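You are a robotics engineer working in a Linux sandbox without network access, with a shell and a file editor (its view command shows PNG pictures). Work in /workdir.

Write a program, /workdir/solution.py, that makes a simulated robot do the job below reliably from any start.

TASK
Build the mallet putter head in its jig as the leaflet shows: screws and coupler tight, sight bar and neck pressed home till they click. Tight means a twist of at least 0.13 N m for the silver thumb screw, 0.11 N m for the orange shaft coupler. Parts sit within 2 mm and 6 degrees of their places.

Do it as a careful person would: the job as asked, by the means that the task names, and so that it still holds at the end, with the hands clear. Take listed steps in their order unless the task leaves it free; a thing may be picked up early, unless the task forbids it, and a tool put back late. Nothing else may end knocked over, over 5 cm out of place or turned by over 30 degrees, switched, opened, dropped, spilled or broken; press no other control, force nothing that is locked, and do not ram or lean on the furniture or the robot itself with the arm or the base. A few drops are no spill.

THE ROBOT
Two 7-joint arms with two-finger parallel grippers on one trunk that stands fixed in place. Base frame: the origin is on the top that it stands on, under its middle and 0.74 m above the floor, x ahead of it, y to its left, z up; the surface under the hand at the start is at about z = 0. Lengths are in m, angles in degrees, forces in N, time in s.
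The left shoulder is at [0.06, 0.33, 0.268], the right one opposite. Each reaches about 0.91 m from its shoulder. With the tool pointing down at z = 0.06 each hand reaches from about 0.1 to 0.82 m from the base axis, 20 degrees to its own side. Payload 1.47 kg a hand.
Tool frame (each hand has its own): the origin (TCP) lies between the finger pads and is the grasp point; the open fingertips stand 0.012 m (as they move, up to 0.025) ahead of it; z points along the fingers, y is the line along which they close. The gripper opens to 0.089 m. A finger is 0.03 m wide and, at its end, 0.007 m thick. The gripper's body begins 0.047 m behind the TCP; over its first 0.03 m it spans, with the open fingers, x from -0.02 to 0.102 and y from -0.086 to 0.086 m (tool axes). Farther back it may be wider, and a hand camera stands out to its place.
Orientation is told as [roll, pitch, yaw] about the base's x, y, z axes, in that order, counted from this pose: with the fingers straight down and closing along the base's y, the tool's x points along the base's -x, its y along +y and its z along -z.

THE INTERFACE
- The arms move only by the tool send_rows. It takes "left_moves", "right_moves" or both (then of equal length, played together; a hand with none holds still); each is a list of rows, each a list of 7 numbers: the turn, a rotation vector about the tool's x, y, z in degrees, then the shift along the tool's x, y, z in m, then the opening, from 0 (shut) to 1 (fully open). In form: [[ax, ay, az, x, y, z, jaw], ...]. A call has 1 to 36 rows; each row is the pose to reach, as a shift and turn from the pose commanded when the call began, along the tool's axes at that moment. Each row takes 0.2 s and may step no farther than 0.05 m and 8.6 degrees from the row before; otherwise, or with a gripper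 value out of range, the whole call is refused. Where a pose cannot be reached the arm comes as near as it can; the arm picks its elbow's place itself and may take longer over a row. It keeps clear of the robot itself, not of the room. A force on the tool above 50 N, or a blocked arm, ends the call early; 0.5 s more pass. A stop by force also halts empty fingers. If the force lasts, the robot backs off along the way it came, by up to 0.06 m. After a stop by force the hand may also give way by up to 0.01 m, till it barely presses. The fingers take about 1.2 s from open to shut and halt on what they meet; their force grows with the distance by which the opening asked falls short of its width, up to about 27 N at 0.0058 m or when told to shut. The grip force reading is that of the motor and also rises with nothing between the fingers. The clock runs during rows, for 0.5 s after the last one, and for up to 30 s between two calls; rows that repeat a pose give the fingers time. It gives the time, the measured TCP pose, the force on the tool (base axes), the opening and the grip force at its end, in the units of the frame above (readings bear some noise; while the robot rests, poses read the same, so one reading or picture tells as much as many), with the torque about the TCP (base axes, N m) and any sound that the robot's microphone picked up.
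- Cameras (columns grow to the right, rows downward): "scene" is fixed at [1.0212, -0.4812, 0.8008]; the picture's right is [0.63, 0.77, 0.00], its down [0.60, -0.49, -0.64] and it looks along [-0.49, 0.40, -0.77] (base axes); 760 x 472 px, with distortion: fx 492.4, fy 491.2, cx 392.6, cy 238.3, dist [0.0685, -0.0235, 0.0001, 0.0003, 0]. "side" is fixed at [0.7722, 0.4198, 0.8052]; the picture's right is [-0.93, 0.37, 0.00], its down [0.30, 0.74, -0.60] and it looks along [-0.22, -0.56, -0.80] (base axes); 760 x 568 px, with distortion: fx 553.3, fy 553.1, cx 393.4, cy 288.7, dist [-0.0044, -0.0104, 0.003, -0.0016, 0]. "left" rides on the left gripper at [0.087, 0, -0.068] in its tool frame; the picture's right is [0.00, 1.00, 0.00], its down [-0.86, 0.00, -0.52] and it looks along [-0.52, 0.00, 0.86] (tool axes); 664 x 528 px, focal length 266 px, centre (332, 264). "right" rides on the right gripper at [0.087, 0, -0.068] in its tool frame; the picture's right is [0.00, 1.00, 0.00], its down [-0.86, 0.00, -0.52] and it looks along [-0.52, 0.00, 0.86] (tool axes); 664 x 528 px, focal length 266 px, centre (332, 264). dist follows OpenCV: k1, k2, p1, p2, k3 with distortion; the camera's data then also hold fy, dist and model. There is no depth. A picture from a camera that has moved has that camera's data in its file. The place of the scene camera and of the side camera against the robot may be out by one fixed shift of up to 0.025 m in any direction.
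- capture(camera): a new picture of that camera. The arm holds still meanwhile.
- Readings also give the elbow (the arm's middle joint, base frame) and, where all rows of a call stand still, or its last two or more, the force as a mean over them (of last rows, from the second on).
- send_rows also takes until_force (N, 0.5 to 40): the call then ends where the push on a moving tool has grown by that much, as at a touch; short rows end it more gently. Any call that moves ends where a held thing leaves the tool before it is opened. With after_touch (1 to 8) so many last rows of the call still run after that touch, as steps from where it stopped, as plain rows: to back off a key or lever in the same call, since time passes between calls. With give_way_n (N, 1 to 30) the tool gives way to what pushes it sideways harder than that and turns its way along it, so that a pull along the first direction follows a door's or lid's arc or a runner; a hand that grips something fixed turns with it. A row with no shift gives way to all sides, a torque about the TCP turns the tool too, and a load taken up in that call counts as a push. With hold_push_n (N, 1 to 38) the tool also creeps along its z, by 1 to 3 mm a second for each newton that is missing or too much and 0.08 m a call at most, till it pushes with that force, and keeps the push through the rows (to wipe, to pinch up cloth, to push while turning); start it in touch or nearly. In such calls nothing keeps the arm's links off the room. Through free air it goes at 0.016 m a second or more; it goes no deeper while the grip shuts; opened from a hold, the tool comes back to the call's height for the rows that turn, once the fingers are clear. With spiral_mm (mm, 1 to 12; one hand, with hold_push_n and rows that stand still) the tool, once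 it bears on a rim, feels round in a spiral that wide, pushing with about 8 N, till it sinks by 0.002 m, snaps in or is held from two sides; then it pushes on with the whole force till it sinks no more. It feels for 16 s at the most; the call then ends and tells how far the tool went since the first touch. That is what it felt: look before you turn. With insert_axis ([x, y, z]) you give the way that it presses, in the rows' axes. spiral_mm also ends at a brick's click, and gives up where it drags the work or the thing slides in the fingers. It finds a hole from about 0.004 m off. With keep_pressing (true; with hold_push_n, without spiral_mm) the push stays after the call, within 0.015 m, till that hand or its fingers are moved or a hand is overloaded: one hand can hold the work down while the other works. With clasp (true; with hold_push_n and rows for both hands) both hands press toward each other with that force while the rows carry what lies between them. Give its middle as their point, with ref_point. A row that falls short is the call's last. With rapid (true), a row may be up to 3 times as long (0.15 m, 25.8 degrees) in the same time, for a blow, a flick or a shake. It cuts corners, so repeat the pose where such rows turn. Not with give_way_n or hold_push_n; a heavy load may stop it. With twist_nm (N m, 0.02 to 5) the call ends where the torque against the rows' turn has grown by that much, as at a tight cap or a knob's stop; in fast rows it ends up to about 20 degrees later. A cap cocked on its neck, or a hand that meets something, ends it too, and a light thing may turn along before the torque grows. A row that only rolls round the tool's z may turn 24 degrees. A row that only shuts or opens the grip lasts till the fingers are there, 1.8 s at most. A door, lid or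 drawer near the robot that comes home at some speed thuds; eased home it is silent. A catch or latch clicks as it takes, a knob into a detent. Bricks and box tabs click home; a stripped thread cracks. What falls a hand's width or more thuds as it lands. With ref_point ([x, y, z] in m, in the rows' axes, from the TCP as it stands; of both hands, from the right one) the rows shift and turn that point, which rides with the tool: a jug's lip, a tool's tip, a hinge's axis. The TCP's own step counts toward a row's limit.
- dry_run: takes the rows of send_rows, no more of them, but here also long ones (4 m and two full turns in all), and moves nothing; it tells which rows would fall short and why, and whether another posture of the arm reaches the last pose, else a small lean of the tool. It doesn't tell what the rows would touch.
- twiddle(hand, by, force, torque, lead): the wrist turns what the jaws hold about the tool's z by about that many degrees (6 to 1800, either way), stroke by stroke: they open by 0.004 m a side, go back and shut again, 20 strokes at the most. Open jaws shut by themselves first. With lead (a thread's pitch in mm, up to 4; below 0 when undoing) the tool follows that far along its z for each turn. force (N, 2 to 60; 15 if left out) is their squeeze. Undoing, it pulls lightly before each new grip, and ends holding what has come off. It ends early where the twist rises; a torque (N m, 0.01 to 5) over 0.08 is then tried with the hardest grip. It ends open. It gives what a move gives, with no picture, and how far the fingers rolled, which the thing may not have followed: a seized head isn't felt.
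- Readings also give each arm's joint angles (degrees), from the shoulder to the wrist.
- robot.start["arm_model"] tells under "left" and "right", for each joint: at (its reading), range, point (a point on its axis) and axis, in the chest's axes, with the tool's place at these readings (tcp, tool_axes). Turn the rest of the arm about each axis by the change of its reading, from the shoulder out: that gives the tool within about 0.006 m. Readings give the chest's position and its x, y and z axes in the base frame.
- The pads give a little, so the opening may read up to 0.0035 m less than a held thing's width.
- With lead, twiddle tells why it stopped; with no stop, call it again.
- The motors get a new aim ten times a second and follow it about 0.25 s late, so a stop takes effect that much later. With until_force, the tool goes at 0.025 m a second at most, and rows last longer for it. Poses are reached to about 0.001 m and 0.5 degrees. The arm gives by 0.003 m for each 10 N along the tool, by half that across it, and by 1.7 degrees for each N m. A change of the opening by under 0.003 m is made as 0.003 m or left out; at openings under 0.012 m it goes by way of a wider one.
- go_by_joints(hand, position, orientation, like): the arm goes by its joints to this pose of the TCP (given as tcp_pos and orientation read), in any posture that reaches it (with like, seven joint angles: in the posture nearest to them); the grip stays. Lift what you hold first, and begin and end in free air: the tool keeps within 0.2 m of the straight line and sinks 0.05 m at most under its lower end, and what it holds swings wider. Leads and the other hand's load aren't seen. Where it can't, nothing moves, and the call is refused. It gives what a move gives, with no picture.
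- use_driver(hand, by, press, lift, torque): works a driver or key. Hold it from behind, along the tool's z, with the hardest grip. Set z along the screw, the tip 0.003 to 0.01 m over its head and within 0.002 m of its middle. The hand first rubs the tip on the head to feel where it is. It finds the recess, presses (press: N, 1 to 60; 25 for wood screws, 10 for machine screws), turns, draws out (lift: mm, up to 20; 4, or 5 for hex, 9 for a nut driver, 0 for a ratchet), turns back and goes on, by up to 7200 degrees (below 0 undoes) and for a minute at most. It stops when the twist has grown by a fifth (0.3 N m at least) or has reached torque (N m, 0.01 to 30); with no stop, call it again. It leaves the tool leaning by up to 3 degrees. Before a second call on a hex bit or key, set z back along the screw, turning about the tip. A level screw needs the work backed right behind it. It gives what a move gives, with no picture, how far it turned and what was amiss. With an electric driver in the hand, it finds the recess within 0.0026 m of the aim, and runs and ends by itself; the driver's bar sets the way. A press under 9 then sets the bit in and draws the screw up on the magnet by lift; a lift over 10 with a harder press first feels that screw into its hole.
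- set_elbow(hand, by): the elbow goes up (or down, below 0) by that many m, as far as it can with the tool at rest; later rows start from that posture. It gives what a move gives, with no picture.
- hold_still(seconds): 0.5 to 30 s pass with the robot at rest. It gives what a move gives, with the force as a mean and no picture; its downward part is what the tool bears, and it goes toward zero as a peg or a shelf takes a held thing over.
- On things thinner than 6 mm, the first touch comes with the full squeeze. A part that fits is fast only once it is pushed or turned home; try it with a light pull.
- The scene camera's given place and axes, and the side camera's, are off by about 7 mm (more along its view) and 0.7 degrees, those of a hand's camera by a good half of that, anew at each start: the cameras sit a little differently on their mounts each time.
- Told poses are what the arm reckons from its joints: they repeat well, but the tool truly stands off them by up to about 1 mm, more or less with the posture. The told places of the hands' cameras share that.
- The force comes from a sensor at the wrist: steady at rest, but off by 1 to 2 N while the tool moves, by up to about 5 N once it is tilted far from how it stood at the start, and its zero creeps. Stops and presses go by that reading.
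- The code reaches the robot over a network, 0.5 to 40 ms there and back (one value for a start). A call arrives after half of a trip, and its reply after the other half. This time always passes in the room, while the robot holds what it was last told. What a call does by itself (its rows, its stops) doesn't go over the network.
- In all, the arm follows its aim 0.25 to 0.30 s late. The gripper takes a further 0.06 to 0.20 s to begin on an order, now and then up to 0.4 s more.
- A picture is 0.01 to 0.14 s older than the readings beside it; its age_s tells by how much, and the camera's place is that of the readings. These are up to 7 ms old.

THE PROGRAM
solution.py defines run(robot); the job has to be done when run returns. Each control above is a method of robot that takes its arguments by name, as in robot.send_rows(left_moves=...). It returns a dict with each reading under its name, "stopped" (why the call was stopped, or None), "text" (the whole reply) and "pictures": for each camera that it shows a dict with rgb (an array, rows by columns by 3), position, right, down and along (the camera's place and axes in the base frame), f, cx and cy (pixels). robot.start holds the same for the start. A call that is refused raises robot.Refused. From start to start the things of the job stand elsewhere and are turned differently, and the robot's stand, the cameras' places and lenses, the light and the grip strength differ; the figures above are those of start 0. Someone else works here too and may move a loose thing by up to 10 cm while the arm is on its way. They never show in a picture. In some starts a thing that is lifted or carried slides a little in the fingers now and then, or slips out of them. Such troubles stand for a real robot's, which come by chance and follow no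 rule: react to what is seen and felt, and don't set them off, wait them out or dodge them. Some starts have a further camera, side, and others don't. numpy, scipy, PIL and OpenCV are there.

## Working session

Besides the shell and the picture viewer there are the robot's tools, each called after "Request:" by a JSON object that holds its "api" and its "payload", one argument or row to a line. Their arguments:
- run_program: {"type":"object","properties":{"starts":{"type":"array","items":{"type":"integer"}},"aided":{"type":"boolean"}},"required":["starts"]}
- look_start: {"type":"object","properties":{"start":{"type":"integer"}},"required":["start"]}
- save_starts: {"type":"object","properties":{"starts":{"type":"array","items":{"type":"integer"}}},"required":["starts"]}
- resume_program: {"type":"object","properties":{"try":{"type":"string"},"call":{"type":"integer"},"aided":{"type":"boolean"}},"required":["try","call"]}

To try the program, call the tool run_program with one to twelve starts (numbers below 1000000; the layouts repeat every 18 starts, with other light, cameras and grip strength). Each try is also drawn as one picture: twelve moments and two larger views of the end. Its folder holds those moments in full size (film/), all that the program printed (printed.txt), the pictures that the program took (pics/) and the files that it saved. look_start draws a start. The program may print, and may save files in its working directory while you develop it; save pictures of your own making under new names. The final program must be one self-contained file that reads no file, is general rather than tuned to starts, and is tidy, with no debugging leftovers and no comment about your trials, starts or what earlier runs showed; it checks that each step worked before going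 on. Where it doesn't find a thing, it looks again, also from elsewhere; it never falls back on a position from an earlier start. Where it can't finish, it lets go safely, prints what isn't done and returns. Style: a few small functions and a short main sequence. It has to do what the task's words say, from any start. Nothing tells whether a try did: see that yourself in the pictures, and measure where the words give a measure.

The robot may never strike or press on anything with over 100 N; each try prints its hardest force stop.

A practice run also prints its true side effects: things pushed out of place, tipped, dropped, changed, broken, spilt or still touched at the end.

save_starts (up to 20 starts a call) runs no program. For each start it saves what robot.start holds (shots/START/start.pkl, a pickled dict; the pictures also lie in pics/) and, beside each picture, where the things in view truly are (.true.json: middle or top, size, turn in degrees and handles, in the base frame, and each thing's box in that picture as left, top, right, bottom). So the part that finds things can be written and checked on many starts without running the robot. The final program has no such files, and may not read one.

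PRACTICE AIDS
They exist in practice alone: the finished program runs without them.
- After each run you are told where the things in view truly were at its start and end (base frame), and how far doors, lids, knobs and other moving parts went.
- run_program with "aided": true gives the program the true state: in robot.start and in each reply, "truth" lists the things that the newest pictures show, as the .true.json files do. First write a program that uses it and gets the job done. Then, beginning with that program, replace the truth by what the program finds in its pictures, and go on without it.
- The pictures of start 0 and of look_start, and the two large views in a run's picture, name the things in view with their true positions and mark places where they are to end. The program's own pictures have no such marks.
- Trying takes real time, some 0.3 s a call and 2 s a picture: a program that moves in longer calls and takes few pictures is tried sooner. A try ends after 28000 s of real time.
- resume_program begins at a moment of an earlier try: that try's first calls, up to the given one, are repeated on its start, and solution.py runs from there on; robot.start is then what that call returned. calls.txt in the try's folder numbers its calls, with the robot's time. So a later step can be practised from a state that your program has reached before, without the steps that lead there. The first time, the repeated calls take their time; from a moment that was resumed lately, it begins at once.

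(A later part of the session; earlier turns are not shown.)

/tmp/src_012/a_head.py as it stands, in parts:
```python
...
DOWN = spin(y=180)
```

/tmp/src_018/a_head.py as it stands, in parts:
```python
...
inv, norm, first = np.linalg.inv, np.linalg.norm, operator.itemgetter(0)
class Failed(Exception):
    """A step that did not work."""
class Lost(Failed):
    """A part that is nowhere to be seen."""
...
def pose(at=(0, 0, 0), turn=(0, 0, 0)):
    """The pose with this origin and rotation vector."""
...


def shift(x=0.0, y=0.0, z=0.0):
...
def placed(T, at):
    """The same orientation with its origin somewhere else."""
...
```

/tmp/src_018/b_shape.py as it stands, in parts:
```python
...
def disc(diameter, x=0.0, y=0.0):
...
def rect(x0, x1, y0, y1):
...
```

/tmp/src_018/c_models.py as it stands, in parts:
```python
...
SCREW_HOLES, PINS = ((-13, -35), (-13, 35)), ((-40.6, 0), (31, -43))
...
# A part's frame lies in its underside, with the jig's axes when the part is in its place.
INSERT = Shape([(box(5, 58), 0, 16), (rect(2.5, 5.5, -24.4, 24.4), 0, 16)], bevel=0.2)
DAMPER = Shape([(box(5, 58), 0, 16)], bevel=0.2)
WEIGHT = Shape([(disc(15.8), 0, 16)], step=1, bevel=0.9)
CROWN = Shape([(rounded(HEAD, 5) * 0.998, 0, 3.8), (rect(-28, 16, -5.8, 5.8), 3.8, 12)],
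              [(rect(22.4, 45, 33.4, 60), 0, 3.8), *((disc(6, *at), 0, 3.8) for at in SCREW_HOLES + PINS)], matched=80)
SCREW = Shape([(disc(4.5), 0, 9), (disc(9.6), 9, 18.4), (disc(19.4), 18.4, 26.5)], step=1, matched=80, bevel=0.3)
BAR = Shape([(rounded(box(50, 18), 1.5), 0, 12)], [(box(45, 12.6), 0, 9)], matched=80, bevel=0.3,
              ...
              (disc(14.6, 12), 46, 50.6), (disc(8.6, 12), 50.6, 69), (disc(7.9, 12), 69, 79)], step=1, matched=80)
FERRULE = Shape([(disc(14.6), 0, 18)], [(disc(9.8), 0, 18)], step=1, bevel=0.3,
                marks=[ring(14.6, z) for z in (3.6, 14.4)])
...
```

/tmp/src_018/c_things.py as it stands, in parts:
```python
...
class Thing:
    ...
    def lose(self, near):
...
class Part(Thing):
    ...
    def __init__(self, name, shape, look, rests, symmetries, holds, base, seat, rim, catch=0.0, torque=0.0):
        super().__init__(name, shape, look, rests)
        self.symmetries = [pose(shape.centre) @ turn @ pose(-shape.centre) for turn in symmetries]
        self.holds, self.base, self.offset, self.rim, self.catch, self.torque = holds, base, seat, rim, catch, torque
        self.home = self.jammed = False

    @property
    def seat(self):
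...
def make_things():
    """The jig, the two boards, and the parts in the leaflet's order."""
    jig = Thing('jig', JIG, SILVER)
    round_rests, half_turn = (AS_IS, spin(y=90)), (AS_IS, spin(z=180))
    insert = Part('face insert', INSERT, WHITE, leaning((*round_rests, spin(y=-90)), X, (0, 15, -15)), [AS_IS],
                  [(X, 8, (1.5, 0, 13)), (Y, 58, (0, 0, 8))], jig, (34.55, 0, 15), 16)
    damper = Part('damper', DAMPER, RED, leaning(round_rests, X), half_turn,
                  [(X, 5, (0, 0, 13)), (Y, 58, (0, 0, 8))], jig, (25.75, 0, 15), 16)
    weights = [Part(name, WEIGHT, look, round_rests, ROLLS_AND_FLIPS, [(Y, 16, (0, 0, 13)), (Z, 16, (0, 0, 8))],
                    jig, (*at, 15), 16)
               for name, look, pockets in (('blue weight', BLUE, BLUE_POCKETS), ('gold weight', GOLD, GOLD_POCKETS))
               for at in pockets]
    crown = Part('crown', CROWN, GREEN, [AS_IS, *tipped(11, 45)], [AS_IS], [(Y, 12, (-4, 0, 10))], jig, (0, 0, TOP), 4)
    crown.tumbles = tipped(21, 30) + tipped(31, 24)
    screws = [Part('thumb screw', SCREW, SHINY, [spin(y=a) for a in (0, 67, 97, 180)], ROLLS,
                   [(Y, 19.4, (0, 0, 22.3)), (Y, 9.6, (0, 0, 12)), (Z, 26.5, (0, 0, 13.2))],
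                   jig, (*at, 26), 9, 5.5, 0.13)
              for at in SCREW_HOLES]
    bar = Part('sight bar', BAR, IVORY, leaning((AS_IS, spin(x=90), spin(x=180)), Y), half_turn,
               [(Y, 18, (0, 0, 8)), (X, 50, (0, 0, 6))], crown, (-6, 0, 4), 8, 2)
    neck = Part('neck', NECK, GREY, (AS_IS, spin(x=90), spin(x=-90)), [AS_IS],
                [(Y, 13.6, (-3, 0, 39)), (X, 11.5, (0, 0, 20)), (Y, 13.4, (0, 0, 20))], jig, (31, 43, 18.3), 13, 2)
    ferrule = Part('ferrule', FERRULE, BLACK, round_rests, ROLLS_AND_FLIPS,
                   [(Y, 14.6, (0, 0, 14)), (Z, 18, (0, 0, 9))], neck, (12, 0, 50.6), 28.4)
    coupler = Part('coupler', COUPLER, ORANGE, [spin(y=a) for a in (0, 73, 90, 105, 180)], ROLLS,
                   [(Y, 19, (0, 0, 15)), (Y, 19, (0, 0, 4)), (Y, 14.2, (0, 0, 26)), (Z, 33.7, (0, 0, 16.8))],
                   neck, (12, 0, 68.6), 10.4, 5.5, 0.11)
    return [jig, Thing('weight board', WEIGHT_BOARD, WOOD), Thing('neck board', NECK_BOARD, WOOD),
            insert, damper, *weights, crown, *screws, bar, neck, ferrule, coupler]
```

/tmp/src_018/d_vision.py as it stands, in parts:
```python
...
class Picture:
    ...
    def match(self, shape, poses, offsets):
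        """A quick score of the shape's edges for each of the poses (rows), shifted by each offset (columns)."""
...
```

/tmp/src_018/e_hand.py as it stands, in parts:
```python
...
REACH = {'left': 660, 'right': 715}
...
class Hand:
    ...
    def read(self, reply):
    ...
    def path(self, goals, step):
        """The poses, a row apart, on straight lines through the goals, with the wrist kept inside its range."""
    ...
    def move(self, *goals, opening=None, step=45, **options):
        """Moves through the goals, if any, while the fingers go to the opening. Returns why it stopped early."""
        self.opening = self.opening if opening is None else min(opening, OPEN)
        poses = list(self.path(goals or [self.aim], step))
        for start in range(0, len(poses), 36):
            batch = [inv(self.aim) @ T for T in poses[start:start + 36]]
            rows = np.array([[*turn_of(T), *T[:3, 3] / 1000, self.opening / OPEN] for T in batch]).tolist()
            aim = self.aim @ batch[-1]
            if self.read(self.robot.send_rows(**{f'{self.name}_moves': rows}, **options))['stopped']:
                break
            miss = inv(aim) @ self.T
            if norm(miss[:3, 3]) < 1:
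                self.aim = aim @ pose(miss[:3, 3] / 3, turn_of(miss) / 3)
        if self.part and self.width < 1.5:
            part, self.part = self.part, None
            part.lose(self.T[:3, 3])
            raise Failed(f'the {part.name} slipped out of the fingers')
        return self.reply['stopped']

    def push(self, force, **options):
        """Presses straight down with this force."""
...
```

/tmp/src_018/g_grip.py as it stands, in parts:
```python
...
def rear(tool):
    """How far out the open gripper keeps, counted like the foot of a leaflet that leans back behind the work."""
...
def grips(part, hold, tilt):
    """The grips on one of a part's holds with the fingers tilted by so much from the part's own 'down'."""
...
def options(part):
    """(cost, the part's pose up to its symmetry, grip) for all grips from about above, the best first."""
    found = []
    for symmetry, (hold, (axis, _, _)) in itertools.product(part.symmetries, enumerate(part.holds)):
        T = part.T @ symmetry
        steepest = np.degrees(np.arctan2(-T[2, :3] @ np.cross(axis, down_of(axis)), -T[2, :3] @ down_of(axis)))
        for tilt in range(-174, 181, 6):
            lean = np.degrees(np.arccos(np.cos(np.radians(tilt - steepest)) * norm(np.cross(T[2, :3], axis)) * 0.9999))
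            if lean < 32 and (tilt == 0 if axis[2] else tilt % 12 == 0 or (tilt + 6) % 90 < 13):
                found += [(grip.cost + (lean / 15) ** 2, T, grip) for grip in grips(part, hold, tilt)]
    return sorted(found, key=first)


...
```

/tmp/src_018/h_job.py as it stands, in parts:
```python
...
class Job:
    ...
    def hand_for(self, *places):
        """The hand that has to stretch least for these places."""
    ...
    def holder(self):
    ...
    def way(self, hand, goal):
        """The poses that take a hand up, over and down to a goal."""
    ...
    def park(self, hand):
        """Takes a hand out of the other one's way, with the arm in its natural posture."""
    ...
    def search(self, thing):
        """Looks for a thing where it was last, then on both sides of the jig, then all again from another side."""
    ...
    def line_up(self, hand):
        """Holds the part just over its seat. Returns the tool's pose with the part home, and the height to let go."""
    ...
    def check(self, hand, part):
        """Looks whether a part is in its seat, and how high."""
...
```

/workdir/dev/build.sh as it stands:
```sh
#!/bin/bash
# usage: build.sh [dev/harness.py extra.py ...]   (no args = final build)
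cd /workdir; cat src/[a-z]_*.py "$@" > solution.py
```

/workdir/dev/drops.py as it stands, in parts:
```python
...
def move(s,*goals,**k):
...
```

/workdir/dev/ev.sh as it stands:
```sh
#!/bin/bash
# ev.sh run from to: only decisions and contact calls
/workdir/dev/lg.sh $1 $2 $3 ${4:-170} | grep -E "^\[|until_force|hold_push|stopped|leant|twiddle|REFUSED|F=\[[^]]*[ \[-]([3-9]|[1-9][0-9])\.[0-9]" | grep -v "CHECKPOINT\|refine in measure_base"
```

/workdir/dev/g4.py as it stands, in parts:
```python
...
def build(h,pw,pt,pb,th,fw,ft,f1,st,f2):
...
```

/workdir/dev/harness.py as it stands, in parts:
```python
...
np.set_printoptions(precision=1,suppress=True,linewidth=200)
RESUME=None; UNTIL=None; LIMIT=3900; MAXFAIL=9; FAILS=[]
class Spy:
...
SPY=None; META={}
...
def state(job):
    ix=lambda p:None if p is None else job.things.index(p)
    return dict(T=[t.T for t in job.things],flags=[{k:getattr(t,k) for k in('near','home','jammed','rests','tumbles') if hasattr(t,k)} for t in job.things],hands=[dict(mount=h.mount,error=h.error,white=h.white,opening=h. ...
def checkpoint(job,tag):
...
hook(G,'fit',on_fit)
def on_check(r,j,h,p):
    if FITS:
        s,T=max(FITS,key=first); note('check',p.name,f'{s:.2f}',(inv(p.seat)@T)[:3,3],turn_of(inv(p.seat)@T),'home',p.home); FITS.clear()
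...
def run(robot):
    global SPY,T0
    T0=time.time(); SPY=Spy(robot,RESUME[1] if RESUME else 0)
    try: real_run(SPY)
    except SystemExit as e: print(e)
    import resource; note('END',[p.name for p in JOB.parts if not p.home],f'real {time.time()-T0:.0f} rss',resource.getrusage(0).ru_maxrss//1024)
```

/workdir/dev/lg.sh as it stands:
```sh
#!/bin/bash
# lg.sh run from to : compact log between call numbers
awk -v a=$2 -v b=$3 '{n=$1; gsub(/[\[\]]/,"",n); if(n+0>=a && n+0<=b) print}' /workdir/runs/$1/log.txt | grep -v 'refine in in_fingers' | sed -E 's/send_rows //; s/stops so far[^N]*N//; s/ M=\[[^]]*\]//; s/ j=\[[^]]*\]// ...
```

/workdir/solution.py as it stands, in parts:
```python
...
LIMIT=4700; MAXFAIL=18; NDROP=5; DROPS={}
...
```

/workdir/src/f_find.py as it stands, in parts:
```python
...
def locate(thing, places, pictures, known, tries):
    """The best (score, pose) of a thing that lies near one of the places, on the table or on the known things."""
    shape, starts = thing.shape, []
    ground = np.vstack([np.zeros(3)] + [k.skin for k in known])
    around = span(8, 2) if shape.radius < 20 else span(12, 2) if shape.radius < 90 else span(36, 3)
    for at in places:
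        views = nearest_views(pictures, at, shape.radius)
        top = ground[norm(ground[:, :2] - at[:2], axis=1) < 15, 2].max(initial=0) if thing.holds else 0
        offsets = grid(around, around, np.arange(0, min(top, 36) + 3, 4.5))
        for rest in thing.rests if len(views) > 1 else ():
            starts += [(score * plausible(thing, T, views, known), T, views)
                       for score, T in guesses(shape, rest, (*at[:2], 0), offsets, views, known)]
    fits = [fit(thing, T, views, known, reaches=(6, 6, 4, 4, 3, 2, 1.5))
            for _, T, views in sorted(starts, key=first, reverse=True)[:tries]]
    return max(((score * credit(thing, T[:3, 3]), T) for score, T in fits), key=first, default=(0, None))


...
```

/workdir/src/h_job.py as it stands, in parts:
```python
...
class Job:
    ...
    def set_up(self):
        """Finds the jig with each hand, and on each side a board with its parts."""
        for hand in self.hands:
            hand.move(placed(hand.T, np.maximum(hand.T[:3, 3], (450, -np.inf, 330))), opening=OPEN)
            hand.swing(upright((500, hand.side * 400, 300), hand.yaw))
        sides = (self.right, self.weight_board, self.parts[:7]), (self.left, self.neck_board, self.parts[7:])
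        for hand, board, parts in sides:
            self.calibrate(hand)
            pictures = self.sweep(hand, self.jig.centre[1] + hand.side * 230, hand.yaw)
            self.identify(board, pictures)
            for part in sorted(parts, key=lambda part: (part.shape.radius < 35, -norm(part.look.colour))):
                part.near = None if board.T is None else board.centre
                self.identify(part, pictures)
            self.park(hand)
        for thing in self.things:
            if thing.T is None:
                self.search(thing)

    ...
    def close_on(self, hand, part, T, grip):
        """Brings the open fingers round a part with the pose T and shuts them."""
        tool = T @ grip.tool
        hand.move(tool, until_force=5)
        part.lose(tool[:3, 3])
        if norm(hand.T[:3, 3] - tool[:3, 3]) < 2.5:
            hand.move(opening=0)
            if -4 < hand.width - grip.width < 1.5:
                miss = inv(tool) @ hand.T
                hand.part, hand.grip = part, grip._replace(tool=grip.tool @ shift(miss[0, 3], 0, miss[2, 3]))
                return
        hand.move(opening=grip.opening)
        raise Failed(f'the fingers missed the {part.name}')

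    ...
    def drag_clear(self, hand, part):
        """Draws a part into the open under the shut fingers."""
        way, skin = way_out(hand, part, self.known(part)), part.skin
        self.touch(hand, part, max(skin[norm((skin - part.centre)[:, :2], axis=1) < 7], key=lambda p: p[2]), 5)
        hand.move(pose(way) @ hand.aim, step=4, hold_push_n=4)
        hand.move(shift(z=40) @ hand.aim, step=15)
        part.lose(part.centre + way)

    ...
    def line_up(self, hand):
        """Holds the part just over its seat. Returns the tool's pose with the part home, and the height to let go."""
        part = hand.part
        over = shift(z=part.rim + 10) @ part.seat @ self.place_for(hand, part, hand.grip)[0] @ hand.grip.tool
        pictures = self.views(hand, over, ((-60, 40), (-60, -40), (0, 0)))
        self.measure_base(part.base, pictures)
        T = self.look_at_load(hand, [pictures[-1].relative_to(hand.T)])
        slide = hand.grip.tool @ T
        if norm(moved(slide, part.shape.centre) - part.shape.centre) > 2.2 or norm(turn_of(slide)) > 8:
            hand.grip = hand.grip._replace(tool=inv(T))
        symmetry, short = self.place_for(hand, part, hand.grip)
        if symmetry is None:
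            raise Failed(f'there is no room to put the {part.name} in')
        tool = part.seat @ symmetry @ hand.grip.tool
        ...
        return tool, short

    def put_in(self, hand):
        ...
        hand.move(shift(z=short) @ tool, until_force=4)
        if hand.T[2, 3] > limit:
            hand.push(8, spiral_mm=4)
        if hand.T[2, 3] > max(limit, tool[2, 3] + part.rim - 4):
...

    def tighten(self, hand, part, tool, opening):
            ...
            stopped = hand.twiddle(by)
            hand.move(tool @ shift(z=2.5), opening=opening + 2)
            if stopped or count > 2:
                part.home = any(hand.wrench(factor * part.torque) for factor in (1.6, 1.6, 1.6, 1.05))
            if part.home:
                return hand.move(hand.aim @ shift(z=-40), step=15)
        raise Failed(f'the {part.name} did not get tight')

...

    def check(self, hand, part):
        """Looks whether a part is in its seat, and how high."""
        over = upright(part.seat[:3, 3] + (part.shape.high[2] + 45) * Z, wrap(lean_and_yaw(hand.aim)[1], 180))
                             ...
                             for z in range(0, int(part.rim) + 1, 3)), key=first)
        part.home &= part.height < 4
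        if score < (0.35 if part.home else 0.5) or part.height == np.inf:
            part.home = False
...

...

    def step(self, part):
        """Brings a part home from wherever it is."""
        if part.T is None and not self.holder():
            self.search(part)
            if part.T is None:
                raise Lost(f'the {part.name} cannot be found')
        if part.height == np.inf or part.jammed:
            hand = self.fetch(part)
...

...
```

```bash
cd /workdir; python3 - <<'E'
import re
def sub(f,a,b,n=1):
    s=open(f).read(); assert s.count(a)>=1,(f,a); assert n!=1 or s.count(a)==1,(f,a,s.count(a)); open(f,'w').write(s.replace(a,b))
M='src/c_models.py'
sub(M,"(disc(19.4), 18.4, 26.5)], step=1, matched=80, bevel=0.3)","(disc(19.4), 18.4, 26.5)], step=1, matched=80, bevel=0.6)")
sub(M,"[(disc(9.8), 0, 18)], step=1, bevel=0.3,","[(disc(9.8), 0, 18)], step=1, bevel=0.45,")
sub(M,"(rect(2.5, 5.5, -24.4, 24.4), 0, 16)], bevel=0.2)","(rect(2.5, 5.5, -24.4, 24.4), 0, 16)], bevel=0.15)")
sub(M,"(rect(-28, 16, -5.8, 5.8), 3.8, 12)],\n","(rect(-28, 16, -5.8, 5.8), 3.8, 12)], matched=80, bevel=0.3,\n")
sub(M,"              [(rect(22.4, 45, 33.4, 60), 0, 3.8), *((disc(6, *at), 0, 3.8) for at in SCREW_HOLES + PINS)], matched=80)",
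      "              cuts=[(rect(22.4, 45, 33.4, 60), 0, 3.8), *((disc(6, *at), 0, 3.8) for at in SCREW_HOLES + PINS)])")
T='src/c_things.py'
sub(T,"[(X, 8, (1.5, 0, 13)), (Y, 58, (0, 0, 8))], jig","[(X, 8, (1.5, 0, 13)), (Y, 58, (0, 0, 8)), (Z, 16, (0, 0, 8))], jig")
sub(T,"[(X, 5, (0, 0, 13)), (Y, 58, (0, 0, 8))], jig","[(X, 5, (0, 0, 13)), (Y, 58, (0, 0, 8)), (Z, 16, (0, 0, 8))], jig")
sub(T,"[(Y, 18, (0, 0, 8)), (X, 50, (0, 0, 6))], crown","[(Y, 18, (0, 0, 8)), (X, 50, (0, 0, 6)), (Z, 12, (0, 0, 6))], crown")
sub(T,"        self.home = self.jammed = False\n","        self.home, self.jammed, self.misses = False, False, collections.Counter()\n")
sub('src/f_find.py',"min(top, 36)","min(top, 54)")
G='src/g_grip.py'
sub(G,"(tilt == 0 if axis[2] else","(tilt % 90 == 0 if axis[2] else")
sub(G,"found += [(grip.cost + (lean / 15) ** 2, T, grip) for grip in grips(part, hold, tilt)]",
      "found += [(grip.cost + (lean / 15) ** 2 + 5 * part.misses[grip.width], T, grip)\n                          for grip in grips(part, hold, tilt)]")
J='src/h_job.py'
sub(J,"        hand.move(opening=grip.opening)\n        raise Failed(f'the fingers missed","        part.misses[grip.width] += 1\n        hand.move(opening=grip.opening)\n        raise Failed(f'the fingers missed")
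sub(J,"        hand.move(pose(way) @ hand.aim, step=4, hold_push_n=4)\n","        hand.move(shift(z=-1.5) @ hand.aim)\n        hand.move(pose(way) @ hand.aim, until_force=12)\n")
sub(J,"""        part = hand.part
        tool, short = self.line_up(hand)
""","""        part, grip = hand.part, hand.grip
        tool, short = self.line_up(hand)
""")
sub(J,"        if hand.T[2, 3] > limit:\n            hand.push(8, spiral_mm=4)","        if hand.T[2, 3] > limit or (part.torque and hand.grip is not grip):\n            hand.push(8, spiral_mm=4)")
sub(J,"""            hand.move(tool @ shift(z=2.5), opening=opening + 2)
""","""            hand.move(tool @ shift(z=2.5), opening=opening + 2)
            if stopped and 'nothing' in stopped:
                part.lose(part.centre)
                raise Failed(f'the {part.name} is no longer between the fingers')
""")
sub(J,"""    def check(self, hand, part):
        \"\"\"Looks whether a part is in its seat, and how high.\"\"\"""","""    def check(self, hand, part, needed=0.5):
        \"\"\"Looks whether a part is in its seat, and how high. The ferrule is home by sight, as the stud shields it.\"\"\"""")
sub(J,"""        part.home &= part.height < 4
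        if score < (0.35 if part.home else 0.5) or part.height == np.inf:""","""        part.home = (part.home or part.shape is FERRULE) and part.height < 4
        if score < needed or part.height == np.inf:""")
sub(J,"""        for hand in self.hands:
            if hand.T[2, 3] < 280:
                hand.move(hand.T @ shift(z=-45), step=15)
        for hand in self.hands:
            self.park(hand)
""","""        hands = sorted(self.hands, key=lambda hand: bool(hand.part))
        for hand in hands:
            if hand.T[2, 3] < 280:
                hand.move(hand.T @ shift(z=-45), step=15)
        for hand in hands:
            self.park(hand)
""")
sub(J,"""    def step(self, part):
        \"\"\"Brings a part home from wherever it is.\"\"\"
        if part.T is None and not self.holder():
            self.search(part)
            if part.T is None:
                raise Lost(f'the {part.name} cannot be found')
""","""    def find_again(self, part):
        \"\"\"Looks for a lost part, first in its own seat if it was lost near there.\"\"\"
        at = part.seat[:3, 3]
        if part.near is not None and norm((part.near - at)[:2]) < 60:
            self.park(self.hand_for(at).other)
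            with contextlib.suppress(Failed):
                return self.check(self.hand_for(at), part, 1.1 if part.shape is INSERT else 0.7)
        self.search(part)
        if part.T is None:
            raise Lost(f'the {part.name} cannot be found')

    def step(self, part):
        \"\"\"Brings a part home from wherever it is.\"\"\"
        if part.T is None and not self.holder():
            self.find_again(part)
""")
E
grep -n "def step" -A 22 src/h_job.py; cat dev/p2.py; cat dev/seat.py
```

```text
420:    def step(self, part):
421-        """Brings a part home from wherever it is."""
422-        if part.T is None and not self.holder():
423-            self.find_again(part)
424-        if part.height == np.inf or part.jammed:
425-            hand = self.fetch(part)
426-            self.put_in(hand)
427-        else:
428-            hand = self.hand_for(part.seat[:3, 3])
429-            self.park(hand.other)
430-        if not (part.home and part.catch):
431-            self.check(hand, part)
432-        if not part.home:
433-            (self.tighten_again if part.torque else self.press_down)(hand, part)
434-        part.T = part.seat
435-
436-    def assemble(self, part):
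437-        for attempt in range(9):
438-            try:
439-                if attempt:
440-                    self.recover(regrip=attempt % 3 == 0)
441-                return self.step(part)
442-            except self.troubles as trouble:
# planner on all natural rests in free space
exec(open('/workdir/dev/rv.py').read())
from scipy.spatial import ConvexHull
import time
class H(Hand):
    def __init__(s,name): s.name,s.side=name,1 if name=='left' else -1; s.shoulder=np.array([60,330*s.side,268])
def rests(S):
    com=((np.argwhere(S.cells)-1.5)*S.CELL+S.low).mean(0); h=ConvexHull(S.corners); out=[]
    for eq,tri in zip(h.equations,h.simplices):
        a,b,c=S.corners[tri]; n=eq[:3]; q=com-n*(n@com+eq[3]); w=np.linalg.lstsq(np.c_[b-a,c-a],q-a,rcond=None)[0]
        if w.min()>-.03 and w.sum()<1.03: out.append(n)
    return out
def gd(g): return g and f"w{g.width:g}+{g.opening-g.width:g} tilt{angle(g.tool[:3,2],(0,0,-1)):.0f} final={g.final}"
if __name__=='__main__':
  for k in map(int,sys.argv[1:]):
    part=TH[k]; seen=[]
    for n in rests(part.shape):
        if any(angle(s[:3,:3]@n,m)<6 for m in seen for s in part.symmetries): continue
        seen.append(n); R=pose(turn=unit(np.cross(n,-Z)+(1e-9,0,0))*angle(n,-Z)); res=collections.Counter()
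        for yaw in range(0,360,45):
            T=spin(z=yaw)@R; T[:3,3]=np.array([540,300,0])-moved(T,part.shape.centre)*(1,1,0)-moved(T,part.shape.corners)[:,2].min()*Z; part.T=T
            t=time.time(); c,U,g,second=choose_grip(H('left'),part,[]); res[gd(g),second and gd(second[1])]+=1
        print(part.name,n.round(2),f'{c:.1f}',dict(res),flush=True)
exec(open('/workdir/dev/rv.py').read())
import sys
def seat_score(part,ps):
    known=[t for t in TH if t.T is not None and t is not part]
    s,T=max((fit(part, shift(z=z) @ part.seat, ps, known, spread=(1, 1, 3, 2, 2, 2)) for z in range(0, int(part.rim) + 1, 3)), key=first)
    keep=part.T; part.T=T; h=part.height; part.T=keep
    return s,h
for run in sys.argv[1:]:
    L=open(f'/workdir/runs/{run}/log.txt').read()
    for n,name,sc in re.findall(r'\[(\d+)\] check ([a-z ]+) (\d\.\d\d)',L):
        ps=before(run,int(n),3); st=ps[-1].state; world(st)
        k=[i for i in range(3,16) if TH[i].name==name and not (st['flags'][i]['home'] and st['T'][i] is not None and norm(st['T'][i][:3,3]-TH[i].seat[:3,3])<1e-6 and i<15 and TH[i+1].name==name and TH[i+1].height<np.inf or TH[min(i+1,15)].name==name and i<15 and st['T'][i+1] is not None and TH[i+1].height<np.inf)][0]
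        s,h=seat_score(TH[k],ps); print('FULL',name,f'{s:.2f} {h:.1f}',run,n,sc)
        if float(sc)<0.35: continue
        TH[k].T=TH[k].seat
        nxt={3:[4],4:[5,7],5:[6],6:[7],7:[8],8:[9,3],9:[10,12],10:[11,12],11:[12,13],14:[15]}.get(k,[])
        for j in nxt:
            if j>k: s,h=seat_score(TH[j],ps); print('EMPTY',TH[j].name,f'{s:.2f} {h:.1f}',run,n,flush=True)
    # empty insert seat and empty stud from the line-up views
    for name,j in ('face insert',3),('ferrule',14):
        m=marks(run,'CHECKPOINT fetched '+name)
        if not m: continue
        ns=[i for i in picsof(run) if i>m[0]][:2]; ps=[P(run,i) for i in ns]
        if ps[-1].state['T'][j] is not None or not any(h['part']==j for h in ps[-1].state['hands']): continue
        world(ps[-1].state); s,h=seat_score(TH[j],ps); print('EMPTY',name,f'{s:.2f} {h:.1f}',run,ns[-1],flush=True)
```

```bash
cd /workdir; python3 - <<'E'
def sub(f,a,b):
    s=open(f).read(); assert s.count(a)==1,(f,a,s.count(a)); open(f,'w').write(s.replace(a,b))
J='src/h_job.py'
sub(J,"""            hand.move(tool @ shift(z=2.5), opening=opening + 2)
            if stopped and 'nothing' in stopped:
                part.lose(part.centre)
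                raise Failed(f'the {part.name} is no longer between the fingers')
""","""            if stopped and 'nothing' in stopped:
                part.lose(part.centre)
                raise Failed(f'the {part.name} is no longer between the fingers')
            hand.move(tool @ shift(z=2.5), opening=opening + 2)
""")
E
cat > /tmp/r1.py <<'E'
exec(open('/workdir/dev/rv.py').read())
for d in sorted(glob.glob('/workdir/runs/01[58]_*')):
    R=[]
    for l in open(d+'/log.txt'):
        m=re.match(r'\s+(\d+) t=\S+ \w+ ([lr]) .*?p=\[([^]]*)\] o=\[([^]]*)\]',l)
        if not m: continue
        p=np.array(m[3].split(),float); o=np.array(m[4].split(),float)
        T=np.eye(4); T[:3,:3]=Rotation.from_euler('xyz',o,degrees=True).as_matrix(); T=placed(T@DOWN,p)
        R.append((rear(T),int(m[1]),'stopped' in l and 'FORCE' not in l and 'as much as' not in l and 'twiddle' not in l and 'twist' not in l))
    r=np.array([x[0] for x in R]); print(os.path.basename(d),len(r),'min',np.sort(r)[:4].round(),'<370',(r<370).sum(),'<390',(r<390).sum(),'stops',[(round(x[0]),x[1]) for x in R if x[2] and x[0]<420])
E
timeout 300 python3 /tmp/r1.py; (timeout 500 python3 dev/p2.py 3 4 12)
```

```text
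015_start18 337 min [432. 432. 438. 442.] <370 0 <390 0 stops []
015_start19 442 min [437. 437. 445. 445.] <370 0 <390 0 stops []
015_start21 306 min [444. 445. 445. 445.] <370 0 <390 0 stops []
015_start22 382 min [425. 429. 429. 438.] <370 0 <390 0 stops []
015_start23 429 min [391. 391. 393. 393.] <370 0 <390 0 stops []
015_start24 403 min [383. 383. 385. 386.] <370 0 <390 4 stops []
015_start27 111 min [430. 431. 432. 434.] <370 0 <390 0 stops []
015_start29 367 min [409. 409. 414. 414.] <370 0 <390 0 stops []
015_start32 413 min [420. 420. 430. 432.] <370 0 <390 0 stops []
015_start33 433 min [426. 426. 428. 428.] <370 0 <390 0 stops []
018_start36 592 min [430. 431. 436. 440.] <370 0 <390 0 stops []
018_start37 239 min [445. 446. 452. 452.] <370 0 <390 0 stops []
018_start38 528 min [426. 427. 430. 430.] <370 0 <390 0 stops []
018_start39 746 min [344. 344. 346. 347.] <370 7 <390 11 stops []
018_start40 515 min [292. 292. 300. 303.] <370 15 <390 18 stops []
018_start41 555 min [380. 380. 390. 390.] <370 0 <390 4 stops []
018_start42 590 min [304. 306. 317. 319.] <370 12 <390 12 stops []
018_start43 533 min [311. 312. 312. 314.] <370 18 <390 19 stops [(311, 787), (323, 790), (314, 793), (312, 796), (312, 800), (316, 804)]
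018_start44 507 min [393. 393. 400. 400.] <370 0 <390 0 stops []
018_start45 251 min [357. 358. 358. 358.] <370 5 <390 12 stops []
018_start46 634 min [309. 309. 319. 320.] <370 6 <390 7 stops []
018_start47 497 min [409. 409. 412. 413.] <370 0 <390 0 stops []Traceback (most recent call last):
  File "/workdir/dev/p2.py", line 22, in <module>
    t=time.time(); c,U,g,second=choose_grip(H('left'),part,[]); res[gd(g),second and gd(second[1])]+=1
                                ~~~~~~~~~~~^^^^^^^^^^^^^^^^^^^
  File "/workdir/src/g_grip.py", line 112, in choose_grip
    cost += 2 * max(3 - space, 0) ** 2 + awkward(hand, T @ grip.tool) if space > 0.9 else np.inf
                                         ~~~~~~~^^^^^^^^^^^^^^^^^^^^^
  File "/workdir/src/g_grip.py", line 46, in awkward
    return (abs(wrap(lean_and_yaw(tool)[1] - 180)) / 110) ** 4 if hand.can_reach(tool) else np.inf
                                                                  ~~~~~~~~~~~~~~^^^^^^
  File "/workdir/src/e_hand.py", line 53, in can_reach
    return 280 < norm(self.arm(T)) < self.reach and abs(wrap(lean_and_yaw(T)[1] - self.heading(T) - 180)) < 160
                                     ^^^^^^^^^^
AttributeError: 'H' object has no attribute 'reach'. Did you mean: 'read'?
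```

```bash
cd /workdir; python3 - <<'E'
def sub(f,a,b):
    s=open(f).read(); assert s.count(a)==1,(f,a,s.count(a)); open(f,'w').write(s.replace(a,b))
H='src/e_hand.py'
sub(H,'''        """Moves through the goals, if any, while the fingers go to the opening. Returns why it stopped early."""
''','''        """Moves through the goals, if any, while the fingers go to the opening. Returns why it stopped early.

        Toward the leaflet it feels its way.
        """
        if goals and not options and rear(goals[-1]) < 370:
            options = {'until_force': 8}
''')
sub('dev/p2.py',"s.shoulder=np.array([60,330*s.side,268])","s.shoulder=np.array([60,330*s.side,268]); s.reach=REACH[name]")
E
dev/par.sh dev/p2.py "3 12" "4"
```

```text
face insert [-0. -0. -1.] 0.0 {('w8+8 tilt0 final=True', None): 8}
face insert [ 1. -0. -0.] 5.2 {('w58+8 tilt90 final=False', 'w8+8 tilt0 final=True'): 8}
face insert [-1.  0.  0.] 12.0 {('w58+8 tilt90 final=False', 'w8+8 tilt0 final=True'): 8}
face insert [-0. -1. -0.] 28.0 {('w16+8 tilt90 final=False', None): 2, ('w8+8 tilt90 final=False', None): 6}
face insert [ 0. -0.  1.] 4.0 {('w58+8 tilt180 final=False', 'w8+8 tilt0 final=True'): 8}
face insert [0. 1. 0.] 28.0 {('w16+8 tilt90 final=False', None): 2, ('w8+8 tilt90 final=False', None): 6}
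sight bar [-0.  1. -0.] 4.0 {('w50+8 tilt90 final=False', 'w18+8 tilt0 final=True'): 8}
sight bar [ 1. -0. -0.] 28.0 {('w18+8 tilt90 final=False', None): 4, ('w12+8 tilt90 final=False', None): 4}
sight bar [-0. -0. -1.] 0.0 {('w18+8 tilt0 final=True', None): 8}
sight bar [-0. -0.  1.] 5.2 {('w50+8 tilt180 final=False', 'w18+8 tilt0 final=True'): 8}
damper [-0. -0. -1.] 0.0 {('w5+8 tilt0 final=True', None): 8}
damper [ 0. -1.  0.] 28.0 {('w16+8 tilt90 final=False', None): 2, ('w5+8 tilt90 final=False', None): 6}
damper [-1.  0.  0.] 12.2 {('w58+8 tilt90 final=False', 'w5+8 tilt0 final=True'): 8}
damper [0. 0. 1.] 4.0 {('w58+8 tilt180 final=False', 'w5+8 tilt0 final=True'): 8}
```

```bash
cd /workdir; for s in 36 37 39 42 43; do echo == $s; grep -E "INJECT|FAILED|CHECKPOINT recovered" runs/018_start$s/log.txt | cut -c1-90 | grep -A2 INJECT | grep -v "^--"; done
```

```text
== 36
[68] INJECT DROP face insert [ 616.9 -273.8   64.2]
[70] FAILED Failed('the face insert slipped out of the fingers')
[72] CHECKPOINT recovered t 107.7 real 298 cpu 36
[241] INJECT DROP gold weight [ 542.3 -101.4   80.5]
[243] FAILED Failed('the gold weight slipped out of the fingers')
[245] CHECKPOINT recovered t 364.7 real 802 cpu 66
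[340] INJECT DROP crown [525.3 -61.   71.3]
[342] FAILED Failed('the crown slipped out of the fingers')
[345] CHECKPOINT recovered t 549.6 real 1604 cpu 328
[549] INJECT DROP ferrule [572.3 -18.6 144.9]
[551] FAILED Failed('the ferrule slipped out of the fingers')
[553] CHECKPOINT recovered t 1210.0 real 2962 cpu 360
== 37
[69] INJECT DROP face insert [605.2  29.1  79.4]
[71] FAILED Failed('the face insert slipped out of the fingers')
[73] CHECKPOINT recovered t 116.0 real 292 cpu 36
[149] INJECT DROP damper [555.8  89.4  80.8]
[151] FAILED Failed('the damper slipped out of the fingers')
[153] CHECKPOINT recovered t 236.3 real 503 cpu 48
== 39
[77] INJECT DROP face insert [529.2  40.3 233.7]
[79] FAILED Failed('the face insert slipped out of the fingers')
[84] CHECKPOINT recovered t 140.6 real 323 cpu 37
[187] INJECT DROP damper [516.9 100.5  77.4]
[189] FAILED Failed('the damper slipped out of the fingers')
[192] CHECKPOINT recovered t 329.8 real 631 cpu 81
[498] INJECT DROP gold weight [541.9   0.   70.8]
[500] FAILED Failed('the gold weight slipped out of the fingers')
[502] CHECKPOINT recovered t 822.7 real 1608 cpu 193
[805] INJECT DROP thumb screw [530.5  40.6 169.4]
[807] FAILED Failed('the thumb screw slipped out of the fingers')
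[809] CHECKPOINT recovered t 1596.9 real 2826 cpu 253
[963] INJECT DROP ferrule [573.5  83.2 138.9]
[965] FAILED Failed('the ferrule slipped out of the fingers')
[967] CHECKPOINT recovered t 2018.6 real 3729 cpu 285
== 42
[286] INJECT DROP crown [586.   50.4  78.3]
[288] FAILED Failed('the crown slipped out of the fingers')
[291] CHECKPOINT recovered t 426.8 real 816 cpu 64
[350] INJECT DROP thumb screw [530.5  89.4 187.6]
[352] FAILED Failed('the thumb screw slipped out of the fingers')
[356] CHECKPOINT recovered t 534.1 real 1023 cpu 88
[497] INJECT DROP sight bar [519.8  89.5  93.1]
[499] FAILED Failed('the sight bar slipped out of the fingers')
[501] CHECKPOINT recovered t 1063.6 real 2059 cpu 118
== 43
[100] INJECT DROP damper [515.6  79.3  80.3]
[102] FAILED Failed('the damper slipped out of the fingers')
[104] CHECKPOINT recovered t 158.8 real 352 cpu 38
[322] INJECT DROP gold weight [534.   99.7  81.3]
[324] FAILED Failed('the gold weight slipped out of the fingers')
[326] CHECKPOINT recovered t 526.5 real 1009 cpu 88
[588] INJECT DROP sight bar [530.3 140.5  93.3]
[590] FAILED Failed('the sight bar slipped out of the fingers')
[592] CHECKPOINT recovered t 1371.3 real 2751 cpu 184
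```

```bash
cd /workdir; cat > dev/resume.sh <<'E'
#!/bin/bash
# resume.sh LIMIT run:call:until ... : dev build that resumes at whichever of these moments it is started from
cd /workdir; dev/build.sh dev/harness.py
python3 - "$@" <<'P'
import sys,re
tab=[]
for a in sys.argv[2:]:
    run,call,until=a.split(':'); L=open(f'/workdir/runs/{run}/log.txt').read()
    t=float(re.search(rf'\[{call}\] CHECKPOINT .* t (\S+) real',L)[1]); tab.append((t,(run,int(call)),until))
s=open('solution.py').read()
s=s.replace('LIMIT=3900',f'LIMIT={sys.argv[1]}').replace("    global SPY,T0\n",f"    global SPY,T0,RESUME,UNTIL\n    _,RESUME,UNTIL=min({tab!r},key=lambda r:abs(r[0]-robot.start['t']))\n")
open('solution.py','w').write(s); print(tab)
P
E
dev/resume.sh 700 018_start37:153:damper 018_start43:104:damper 018_start39:192:damper; python3 -c "import solution"
```

```text
[(236.3, ('018_start37', 153), 'damper'), (158.8, ('018_start43', 104), 'damper'), (329.8, ('018_start39', 192), 'damper')]
```

Request:
{"api": "resume_program", "payload": {
  "try": "018_start37",
  "call": 153,
  "aided": true
}}

```text
start 37: the program crashed; ended at 242 s after 6 calls; force stops 0; side effects: none; picture: runs/019_start37/film.png
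truly, at the start (base frame, m): gold putter weight middle [0.535, -0.288, 0.017], turned -112.0 degrees; gold putter weight middle [0.659, -0.198, 0.008], turned 85.0 degrees; blue putter weight middle [0.629, -0.16, 0.017], turned 157.0 degrees; blue putter weight middle [0.455, -0.228, 0.008], turned 99.0 degrees; white face insert middle [0.604, -0.29, 0.017], turned -2.0 degrees; red damper strip middle [0.484, -0.044, 0.017], turned 138.0 degrees; green crown plate middle [0.613, -0.083, 0.019], turned 0.0 degrees; black ferrule middle [0.485, 0.412, 0.018], turned -150.0 degrees; silver thumb screw middle [0.569, 0.363, 0.019], turned 31.0 degrees; silver thumb screw middle [0.49, 0.214, 0.019], turned 35.0 degrees; white sight bar middle [0.664, 0.212, 0.006], turned -158.0 degrees; gray putter neck middle [0.517, 0.315, 0.05], turned 90.0 degrees; orange shaft coupler middle [0.531, 0.282, 0.019], turned 110.0 degrees; putter leaflet middle [0.26, -0.008, 0.133], turned 81.0 degrees; mallet head middle [0.527, 0.09, 0.023], turned 90.0 degrees; putter weight board middle [0.55, -0.17, 0.008], turned 90.0 degrees
truly, at the end (base frame, m): gold putter weight middle [0.535, -0.288, 0.017], turned -112.0 degrees; gold putter weight middle [0.659, -0.198, 0.008], turned 85.0 degrees; blue putter weight middle [0.629, -0.16, 0.017], turned 157.0 degrees; blue putter weight middle [0.455, -0.228, 0.008], turned 99.0 degrees; white face insert middle [0.566, 0.09, 0.023], turned 90.0 degrees; red damper strip middle [0.556, 0.09, 0.023], turned -90.0 degrees; green crown plate middle [0.613, -0.083, 0.019], turned 0.0 degrees; black ferrule middle [0.485, 0.412, 0.018], turned -150.0 degrees; silver thumb screw middle [0.569, 0.363, 0.019], turned 31.0 degrees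; silver thumb screw middle [0.49, 0.214, 0.019], turned 35.0 degrees; white sight bar middle [0.664, 0.212, 0.006], turned -158.0 degrees; gray putter neck middle [0.517, 0.315, 0.05], turned 90.0 degrees; orange shaft coupler middle [0.531, 0.282, 0.019], turned 110.0 degrees; mallet head middle [0.527, 0.09, 0.023], turned 90.0 degrees; putter jig middle [0.53, 0.09, 0.01], turned 90.0 degrees; putter neck board middle [0.55, 0.315, 0.012], turned 90.0 degrees
[159] t=242.3 on_check() takes 4 positional arguments but 5 were given
Traceback (most recent call last):
  File "solution.py", line 1598, in run
    try: real_run(SPY)
         ~~~~~~~~^^^^^
  File "solution.py", line 1488, in run
    job.assemble(part)
    ~~~~~~~~~~~~^^^^^^
  File "solution.py", line 1591, in <lambda>
    f=job.assemble; job.assemble=lambda p:None if p.home else f(p)
                                                              ~^^^
  File "solution.py", line 1521, in g
    try: r=f(*a,**k)
           ~^^^^^^^^
  File "solution.py", line 1468, in assemble
    return self.step(part)
           ~~~~~~~~~^^^^^^
  File "solution.py", line 1521, in g
    try: r=f(*a,**k)
           ~^^^^^^^^
  File "solution.py", line 1450, in step
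    self.find_again(part)
    ~~~~~~~~~~~~~~~^^^^^^
  File "solution.py", line 1442, in find_again
    return self.check(self.hand_for(at), part, 1.1 if part.shape is INSERT else 0.7)
           ~~~~~~~~~~^^^^^^^^^^^^^^^^^^^^^^^^^^^^^^^^^^^^^^^^^^^^^^^^^^^^^^^^^^^^^^^
  File "solution.py", line 1525, in g
    if after: after(r,*a,**k)
              ~~~~~^^^^^^^^^^
TypeError: on_check() takes 4 positional arguments but 5 were given
```

Request:
{"api": "resume_program", "payload": {
  "try": "018_start43",
  "call": 104,
  "aided": true
}}

```text
start 43: the program ran to its end; ended at 269 s after 73 calls; force stops 0; side effects: none; picture: runs/020_start43/film.png
truly, at the start (base frame, m): gold putter weight middle [0.626, -0.185, 0.017], turned 38.0 degrees; gold putter weight middle [0.455, -0.23, 0.008], turned 59.0 degrees; blue putter weight middle [0.53, -0.251, 0.017], turned 139.0 degrees; blue putter weight middle [0.629, -0.084, 0.017], turned -20.0 degrees; white face insert middle [0.645, -0.025, 0.015], turned -159.0 degrees; red damper strip middle [0.647, -0.254, 0.014], turned -19.0 degrees; green crown plate middle [0.458, -0.027, 0.017], turned -162.0 degrees; black ferrule middle [0.462, 0.354, 0.007], turned 82.0 degrees; silver thumb screw middle [0.585, 0.451, 0.019], turned -59.0 degrees; silver thumb screw middle [0.478, 0.425, 0.019], turned 34.0 degrees; white sight bar middle [0.586, 0.39, 0.015], turned -30.0 degrees; gray putter neck middle [0.518, 0.364, 0.05], turned 90.0 degrees; orange shaft coupler middle [0.509, 0.257, 0.014], turned -61.0 degrees; putter leaflet middle [0.258, 0.196, 0.133], turned 92.0 degrees; putter neck board middle [0.551, 0.364, 0.012], turned 90.0 degrees; mallet head middle [0.527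, 0.14, 0.023], turned 90.0 degrees
truly, at the end (base frame, m): gold putter weight middle [0.626, -0.185, 0.017], turned 38.0 degrees; gold putter weight middle [0.455, -0.23, 0.008], turned 59.0 degrees; blue putter weight middle [0.53, -0.251, 0.017], turned 139.0 degrees; blue putter weight middle [0.629, -0.084, 0.017], turned -20.0 degrees; white face insert middle [0.566, 0.14, 0.023], turned 90.0 degrees; red damper strip middle [0.556, 0.14, 0.023], turned 90.0 degrees; green crown plate middle [0.457, -0.033, 0.016], turned -167.0 degrees; black ferrule middle [0.462, 0.354, 0.007], turned 82.0 degrees; silver thumb screw middle [0.585, 0.451, 0.019], turned -59.0 degrees; silver thumb screw middle [0.478, 0.425, 0.019], turned 34.0 degrees; white sight bar middle [0.586, 0.39, 0.015], turned -30.0 degrees; gray putter neck middle [0.518, 0.364, 0.05], turned 90.0 degrees; orange shaft coupler middle [0.509, 0.257, 0.014], turned -61.0 degrees; mallet head middle [0.527, 0.14, 0.023], turned 90.0 degrees; putter jig middle [0.53, 0.14, 0.01], turned 90.0 degrees; putter neck board middle [0.551, 0.364, 0.012], turned 90.0 degrees
until
```

Request:
{"api": "resume_program", "payload": {
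  "try": "018_start39",
  "call": 192,
  "aided": true
}}

```text
start 39: the program ran to its end; ended at 451 s after 76 calls; force stops 0; side effects: none; picture: runs/021_start39/film.png
truly, at the start (base frame, m): gold putter weight middle [0.456, -0.27, 0.008], turned 36.0 degrees; gold putter weight middle [0.474, -0.341, 0.017], turned 52.0 degrees; blue putter weight middle [0.526, -0.326, 0.017], turned -38.0 degrees; blue putter weight middle [0.676, -0.231, 0.008], turned 59.0 degrees; white face insert middle [0.613, -0.374, 0.008], turned -27.0 degrees; red damper strip middle [0.622, -0.306, 0.017], turned -167.0 degrees; green crown plate middle [0.503, -0.142, 0.023], turned -120.0 degrees; black ferrule middle [0.593, 0.351, 0.018], turned 27.0 degrees; silver thumb screw middle [0.487, 0.172, 0.019], turned -47.0 degrees; silver thumb screw middle [0.619, 0.2, 0.019], turned 102.0 degrees; white sight bar middle [0.493, 0.375, 0.006], turned -82.0 degrees; gray putter neck middle [0.506, 0.246, 0.05], turned 98.0 degrees; orange shaft coupler middle [0.59, 0.159, 0.019], turned 142.0 degrees; putter leaflet middle [0.261, 0.069, 0.133], turned 100.0 degrees; mallet head middle [0.527, 0.04, 0.023], turned 90.0 degrees; putter jig middle [0.53, 0.04, 0.01], turned 90.0 degrees
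truly, at the end (base frame, m): gold putter weight middle [0.456, -0.27, 0.008], turned 36.0 degrees; gold putter weight middle [0.474, -0.341, 0.017], turned 52.0 degrees; blue putter weight middle [0.526, -0.326, 0.017], turned -38.0 degrees; blue putter weight middle [0.676, -0.231, 0.008], turned 59.0 degrees; white face insert middle [0.566, 0.04, 0.023], turned 90.0 degrees; red damper strip middle [0.556, 0.04, 0.023], turned -90.0 degrees; green crown plate middle [0.503, -0.142, 0.023], turned -120.0 degrees; black ferrule middle [0.593, 0.351, 0.018], turned 27.0 degrees; silver thumb screw middle [0.489, 0.174, 0.019], turned 15.0 degrees; silver thumb screw middle [0.617, 0.2, 0.019], turned 164.0 degrees; white sight bar middle [0.493, 0.375, 0.006], turned -82.0 degrees; gray putter neck middle [0.506, 0.247, 0.05], turned 98.0 degrees; orange shaft coupler middle [0.588, 0.162, 0.018], turned 115.0 degrees; mallet head middle [0.527, 0.04, 0.023], turned 90.0 degrees; putter jig middle [0.53, 0.04, 0.01], turned 90.0 degrees; putter neck board middle [0.539, 0.251, 0.012], turned 98.0 degrees
until
```

```bash
cd /workdir; sed -i 's/^def on_check(r,j,h,p):/def on_check(r,j,h,p,*a):/' dev/harness.py; sed -i "s/for k in('near','home','jammed','rests','tumbles')/for k in('near','home','jammed','rests','tumbles','misses')/" dev/harness.py; dev/ev.sh 019_start37 150 200; echo; dev/ev.sh 020_start43 100 200; echo; dev/ev.sh 021_start39 190 300
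```

```text
[159] FAILED TypeError('on_check() takes 4 positional arguments but 5 were given')

[118] find damper 1.48 [494.3 49.2 14.5] tilt 104.4 yaw 98.6
[118] grip damper left 20.3 w16+8 tilt90 at[-23.8 0. 8. ] final=False -> None
[124] locate damper 1.34 [494.6 49.6 13.4] tilt 97.3 yaw 80.6 moved [ 0.3 0.1 -0.2]
[124] way up [508.3 42. 10.7] tilt 78.6 yaw 90.6
[124] grip damper left 18.3 w16+8 tilt90 at[22.3 0. 8. ] final=False -> None
 126 t=191.0 l {'until_force': 5} p=[501.4 38.3 33.2] o=[ -12.2 19.3 -122.8] F=[-0.5 -0.3 -0.3] w=24.1/0.0 
 130 t=200.2 l {'until_force': 2.5} p=[504.7 540.8 25.1] o=[ 0.1 0. -120.8] F=[-0.5 0.2 0.5] w=15.7/28.0 stopped in row 2 : FORCE
[132] PUT ASIDE
[132] grip damper left 12.2 w58+8 tilt90 at[-20. 0. 8.] final=False -> w5+8 tilt0 at[ 0. 0. 33.4] final=True
[138] locate damper 1.73 [497.9 543.5 3. ] tilt 92.4 yaw 153.6 moved [ 0. -0.2 0.1]
[138] way up [511.7 535.4 2.7] tilt 90.0 yaw -26.4
[138] grip damper left 12.1 w58+8 tilt90 at[-20. 0. 8.] final=False -> w5+8 tilt0 at[ 0. 0. 33.4] final=True
 140 t=212.4 l {'until_force': 5} p=[504.2 539.8 22.1] o=[ 0.2 -0.1 149.3] F=[-0.2 0. 0. ] w=65.5/0.1 
[151] in_fingers damper 0.63 slid [ 0.3 0.1 -0.8] [ 0.6 -0.3 0.1]
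 153 t=233.7 r {'until_force': 5} p=[529.1 108.3 211.1] o=[-44.8 14.7 179.3] F=[-1.1 -0.4 1.4] w=12.8/0.1 
[164] in_fingers damper 0.57 slid [-0. 0.2 0.1] [ 0.2 -0.1 -0.5]
[165] tool [556. 140.2 48.9] short 9
 166 t=255.9 r {'until_force': 4} p=[555.6 140.5 57.5] o=[ 0. -0.1 90.1] F=[ 0.3 0.6 -0.1] w=4.9/26.1 
[174] check damper 1.04 [-0.4 -0.2 1.1] [ 1.4 -0.4 -0.2] home False
 176 t=267.9 r {'until_force': 4} p=[556.4 139.8 55.5] o=[ 0.2 0.2 180. ] F=[ 0.5 -0.2 2.6] w=0.0/22.2 
[177] pressed damper top at 55.9
[177] END ['blue weight', 'blue weight', 'gold weight', 'gold weight', 'crown', 'thumb screw', 'thumb screw', 'sight bar', 'neck', 'ferrule', 'coupler'] real 220 rss 222

[206] find damper 1.42 [515.3 120.5 16.7] tilt 81.8 yaw -91.2
[206] grip damper left 21.9 w16+8 tilt90 at[23.8 5. 8. ] final=False -> None
[212] locate damper 1.30 [515.4 120.4 17.1] tilt 86.4 yaw -83.2 moved [ 0.1 -0.5 -0.3]
[212] way up [515. 120.7 15.6] tilt 80.7 yaw -93.7
[212] grip damper left 25.5 w16+8 tilt90 at[-25.3 -5. 8. ] final=False -> None
 214 t=365.7 l {'until_force': 5} p=[506.8 134.8 37.3] o=[ 10.4 27.9 107.8] F=[0.3 0. 0. ] w=23.7/0.1 
 218 t=373.6 l {'until_force': 2.5} p=[578.6 439.4 28.1] o=[ 0. -0.3 105.4] F=[ 0.2 -0.2 0.6] w=15.7/27.6 stopped in row 2 : FORCE
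[220] PUT ASIDE
[220] grip damper left 12.5 w58+8 tilt90 at[-20. 0. 8.] final=False -> w5+8 tilt0 at[ 0. 0. 33.4] final=True
[226] locate damper 1.66 [587.8 437.5 2.4] tilt 88.3 yaw 16.0 moved [ 0.2 -0.4 0.6]
[226] way up [587.8 437.5 2.7] tilt 90.0 yaw -164.0
[226] grip damper left 12.1 w58+8 tilt90 at[20. 0. 8.] final=False -> w5+8 tilt0 at[ 0. 0. 33.4] final=True
 228 t=386.7 l {'until_force': 5} p=[579.8 434.6 22.8] o=[ -0.2 0.2 -164.7] F=[ 0.1 -0.1 0.2] w=65.6/0.0 
[240] in_fingers damper 0.62 slid [0.1 0.4 0.4] [-0.5 1.1 0.5]
 242 t=411.8 r {'until_force': 5} p=[529.6 8.2 201.1] o=[46.2 13.9 0. ] F=[0.4 0.5 0.5] w=12.8/0.1 
[255] in_fingers damper 0.35 slid [-0.3 -0.3 -0.6] [-0.4 0.1 0.4]
[256] tool [556. 39.6 48.1] short 9
 257 t=437.6 r {'until_force': 4} p=[555.8 40. 56.8] o=[ 0. 0.1 90.1] F=[ 0.4 0.1 -0.2] w=4.8/26.1 
[265] check damper 0.82 [ 0.5 -0.4 0.6] [ 0.6 -1.5 -0. ] home False
 267 t=449.3 r {'until_force': 4} p=[556. 40. 55.3] o=[ 0. -0.1 179.8] F=[ 0.2 -0.1 0.6] w=0.0/22.3 stopped in row 2 : FORCE
[268] pressed damper top at 55.6
[268] END ['blue weight', 'blue weight', 'gold weight', 'gold weight', 'crown', 'thumb screw', 'thumb screw', 'sight bar', 'neck', 'ferrule', 'coupler'] real 195 rss 221
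```

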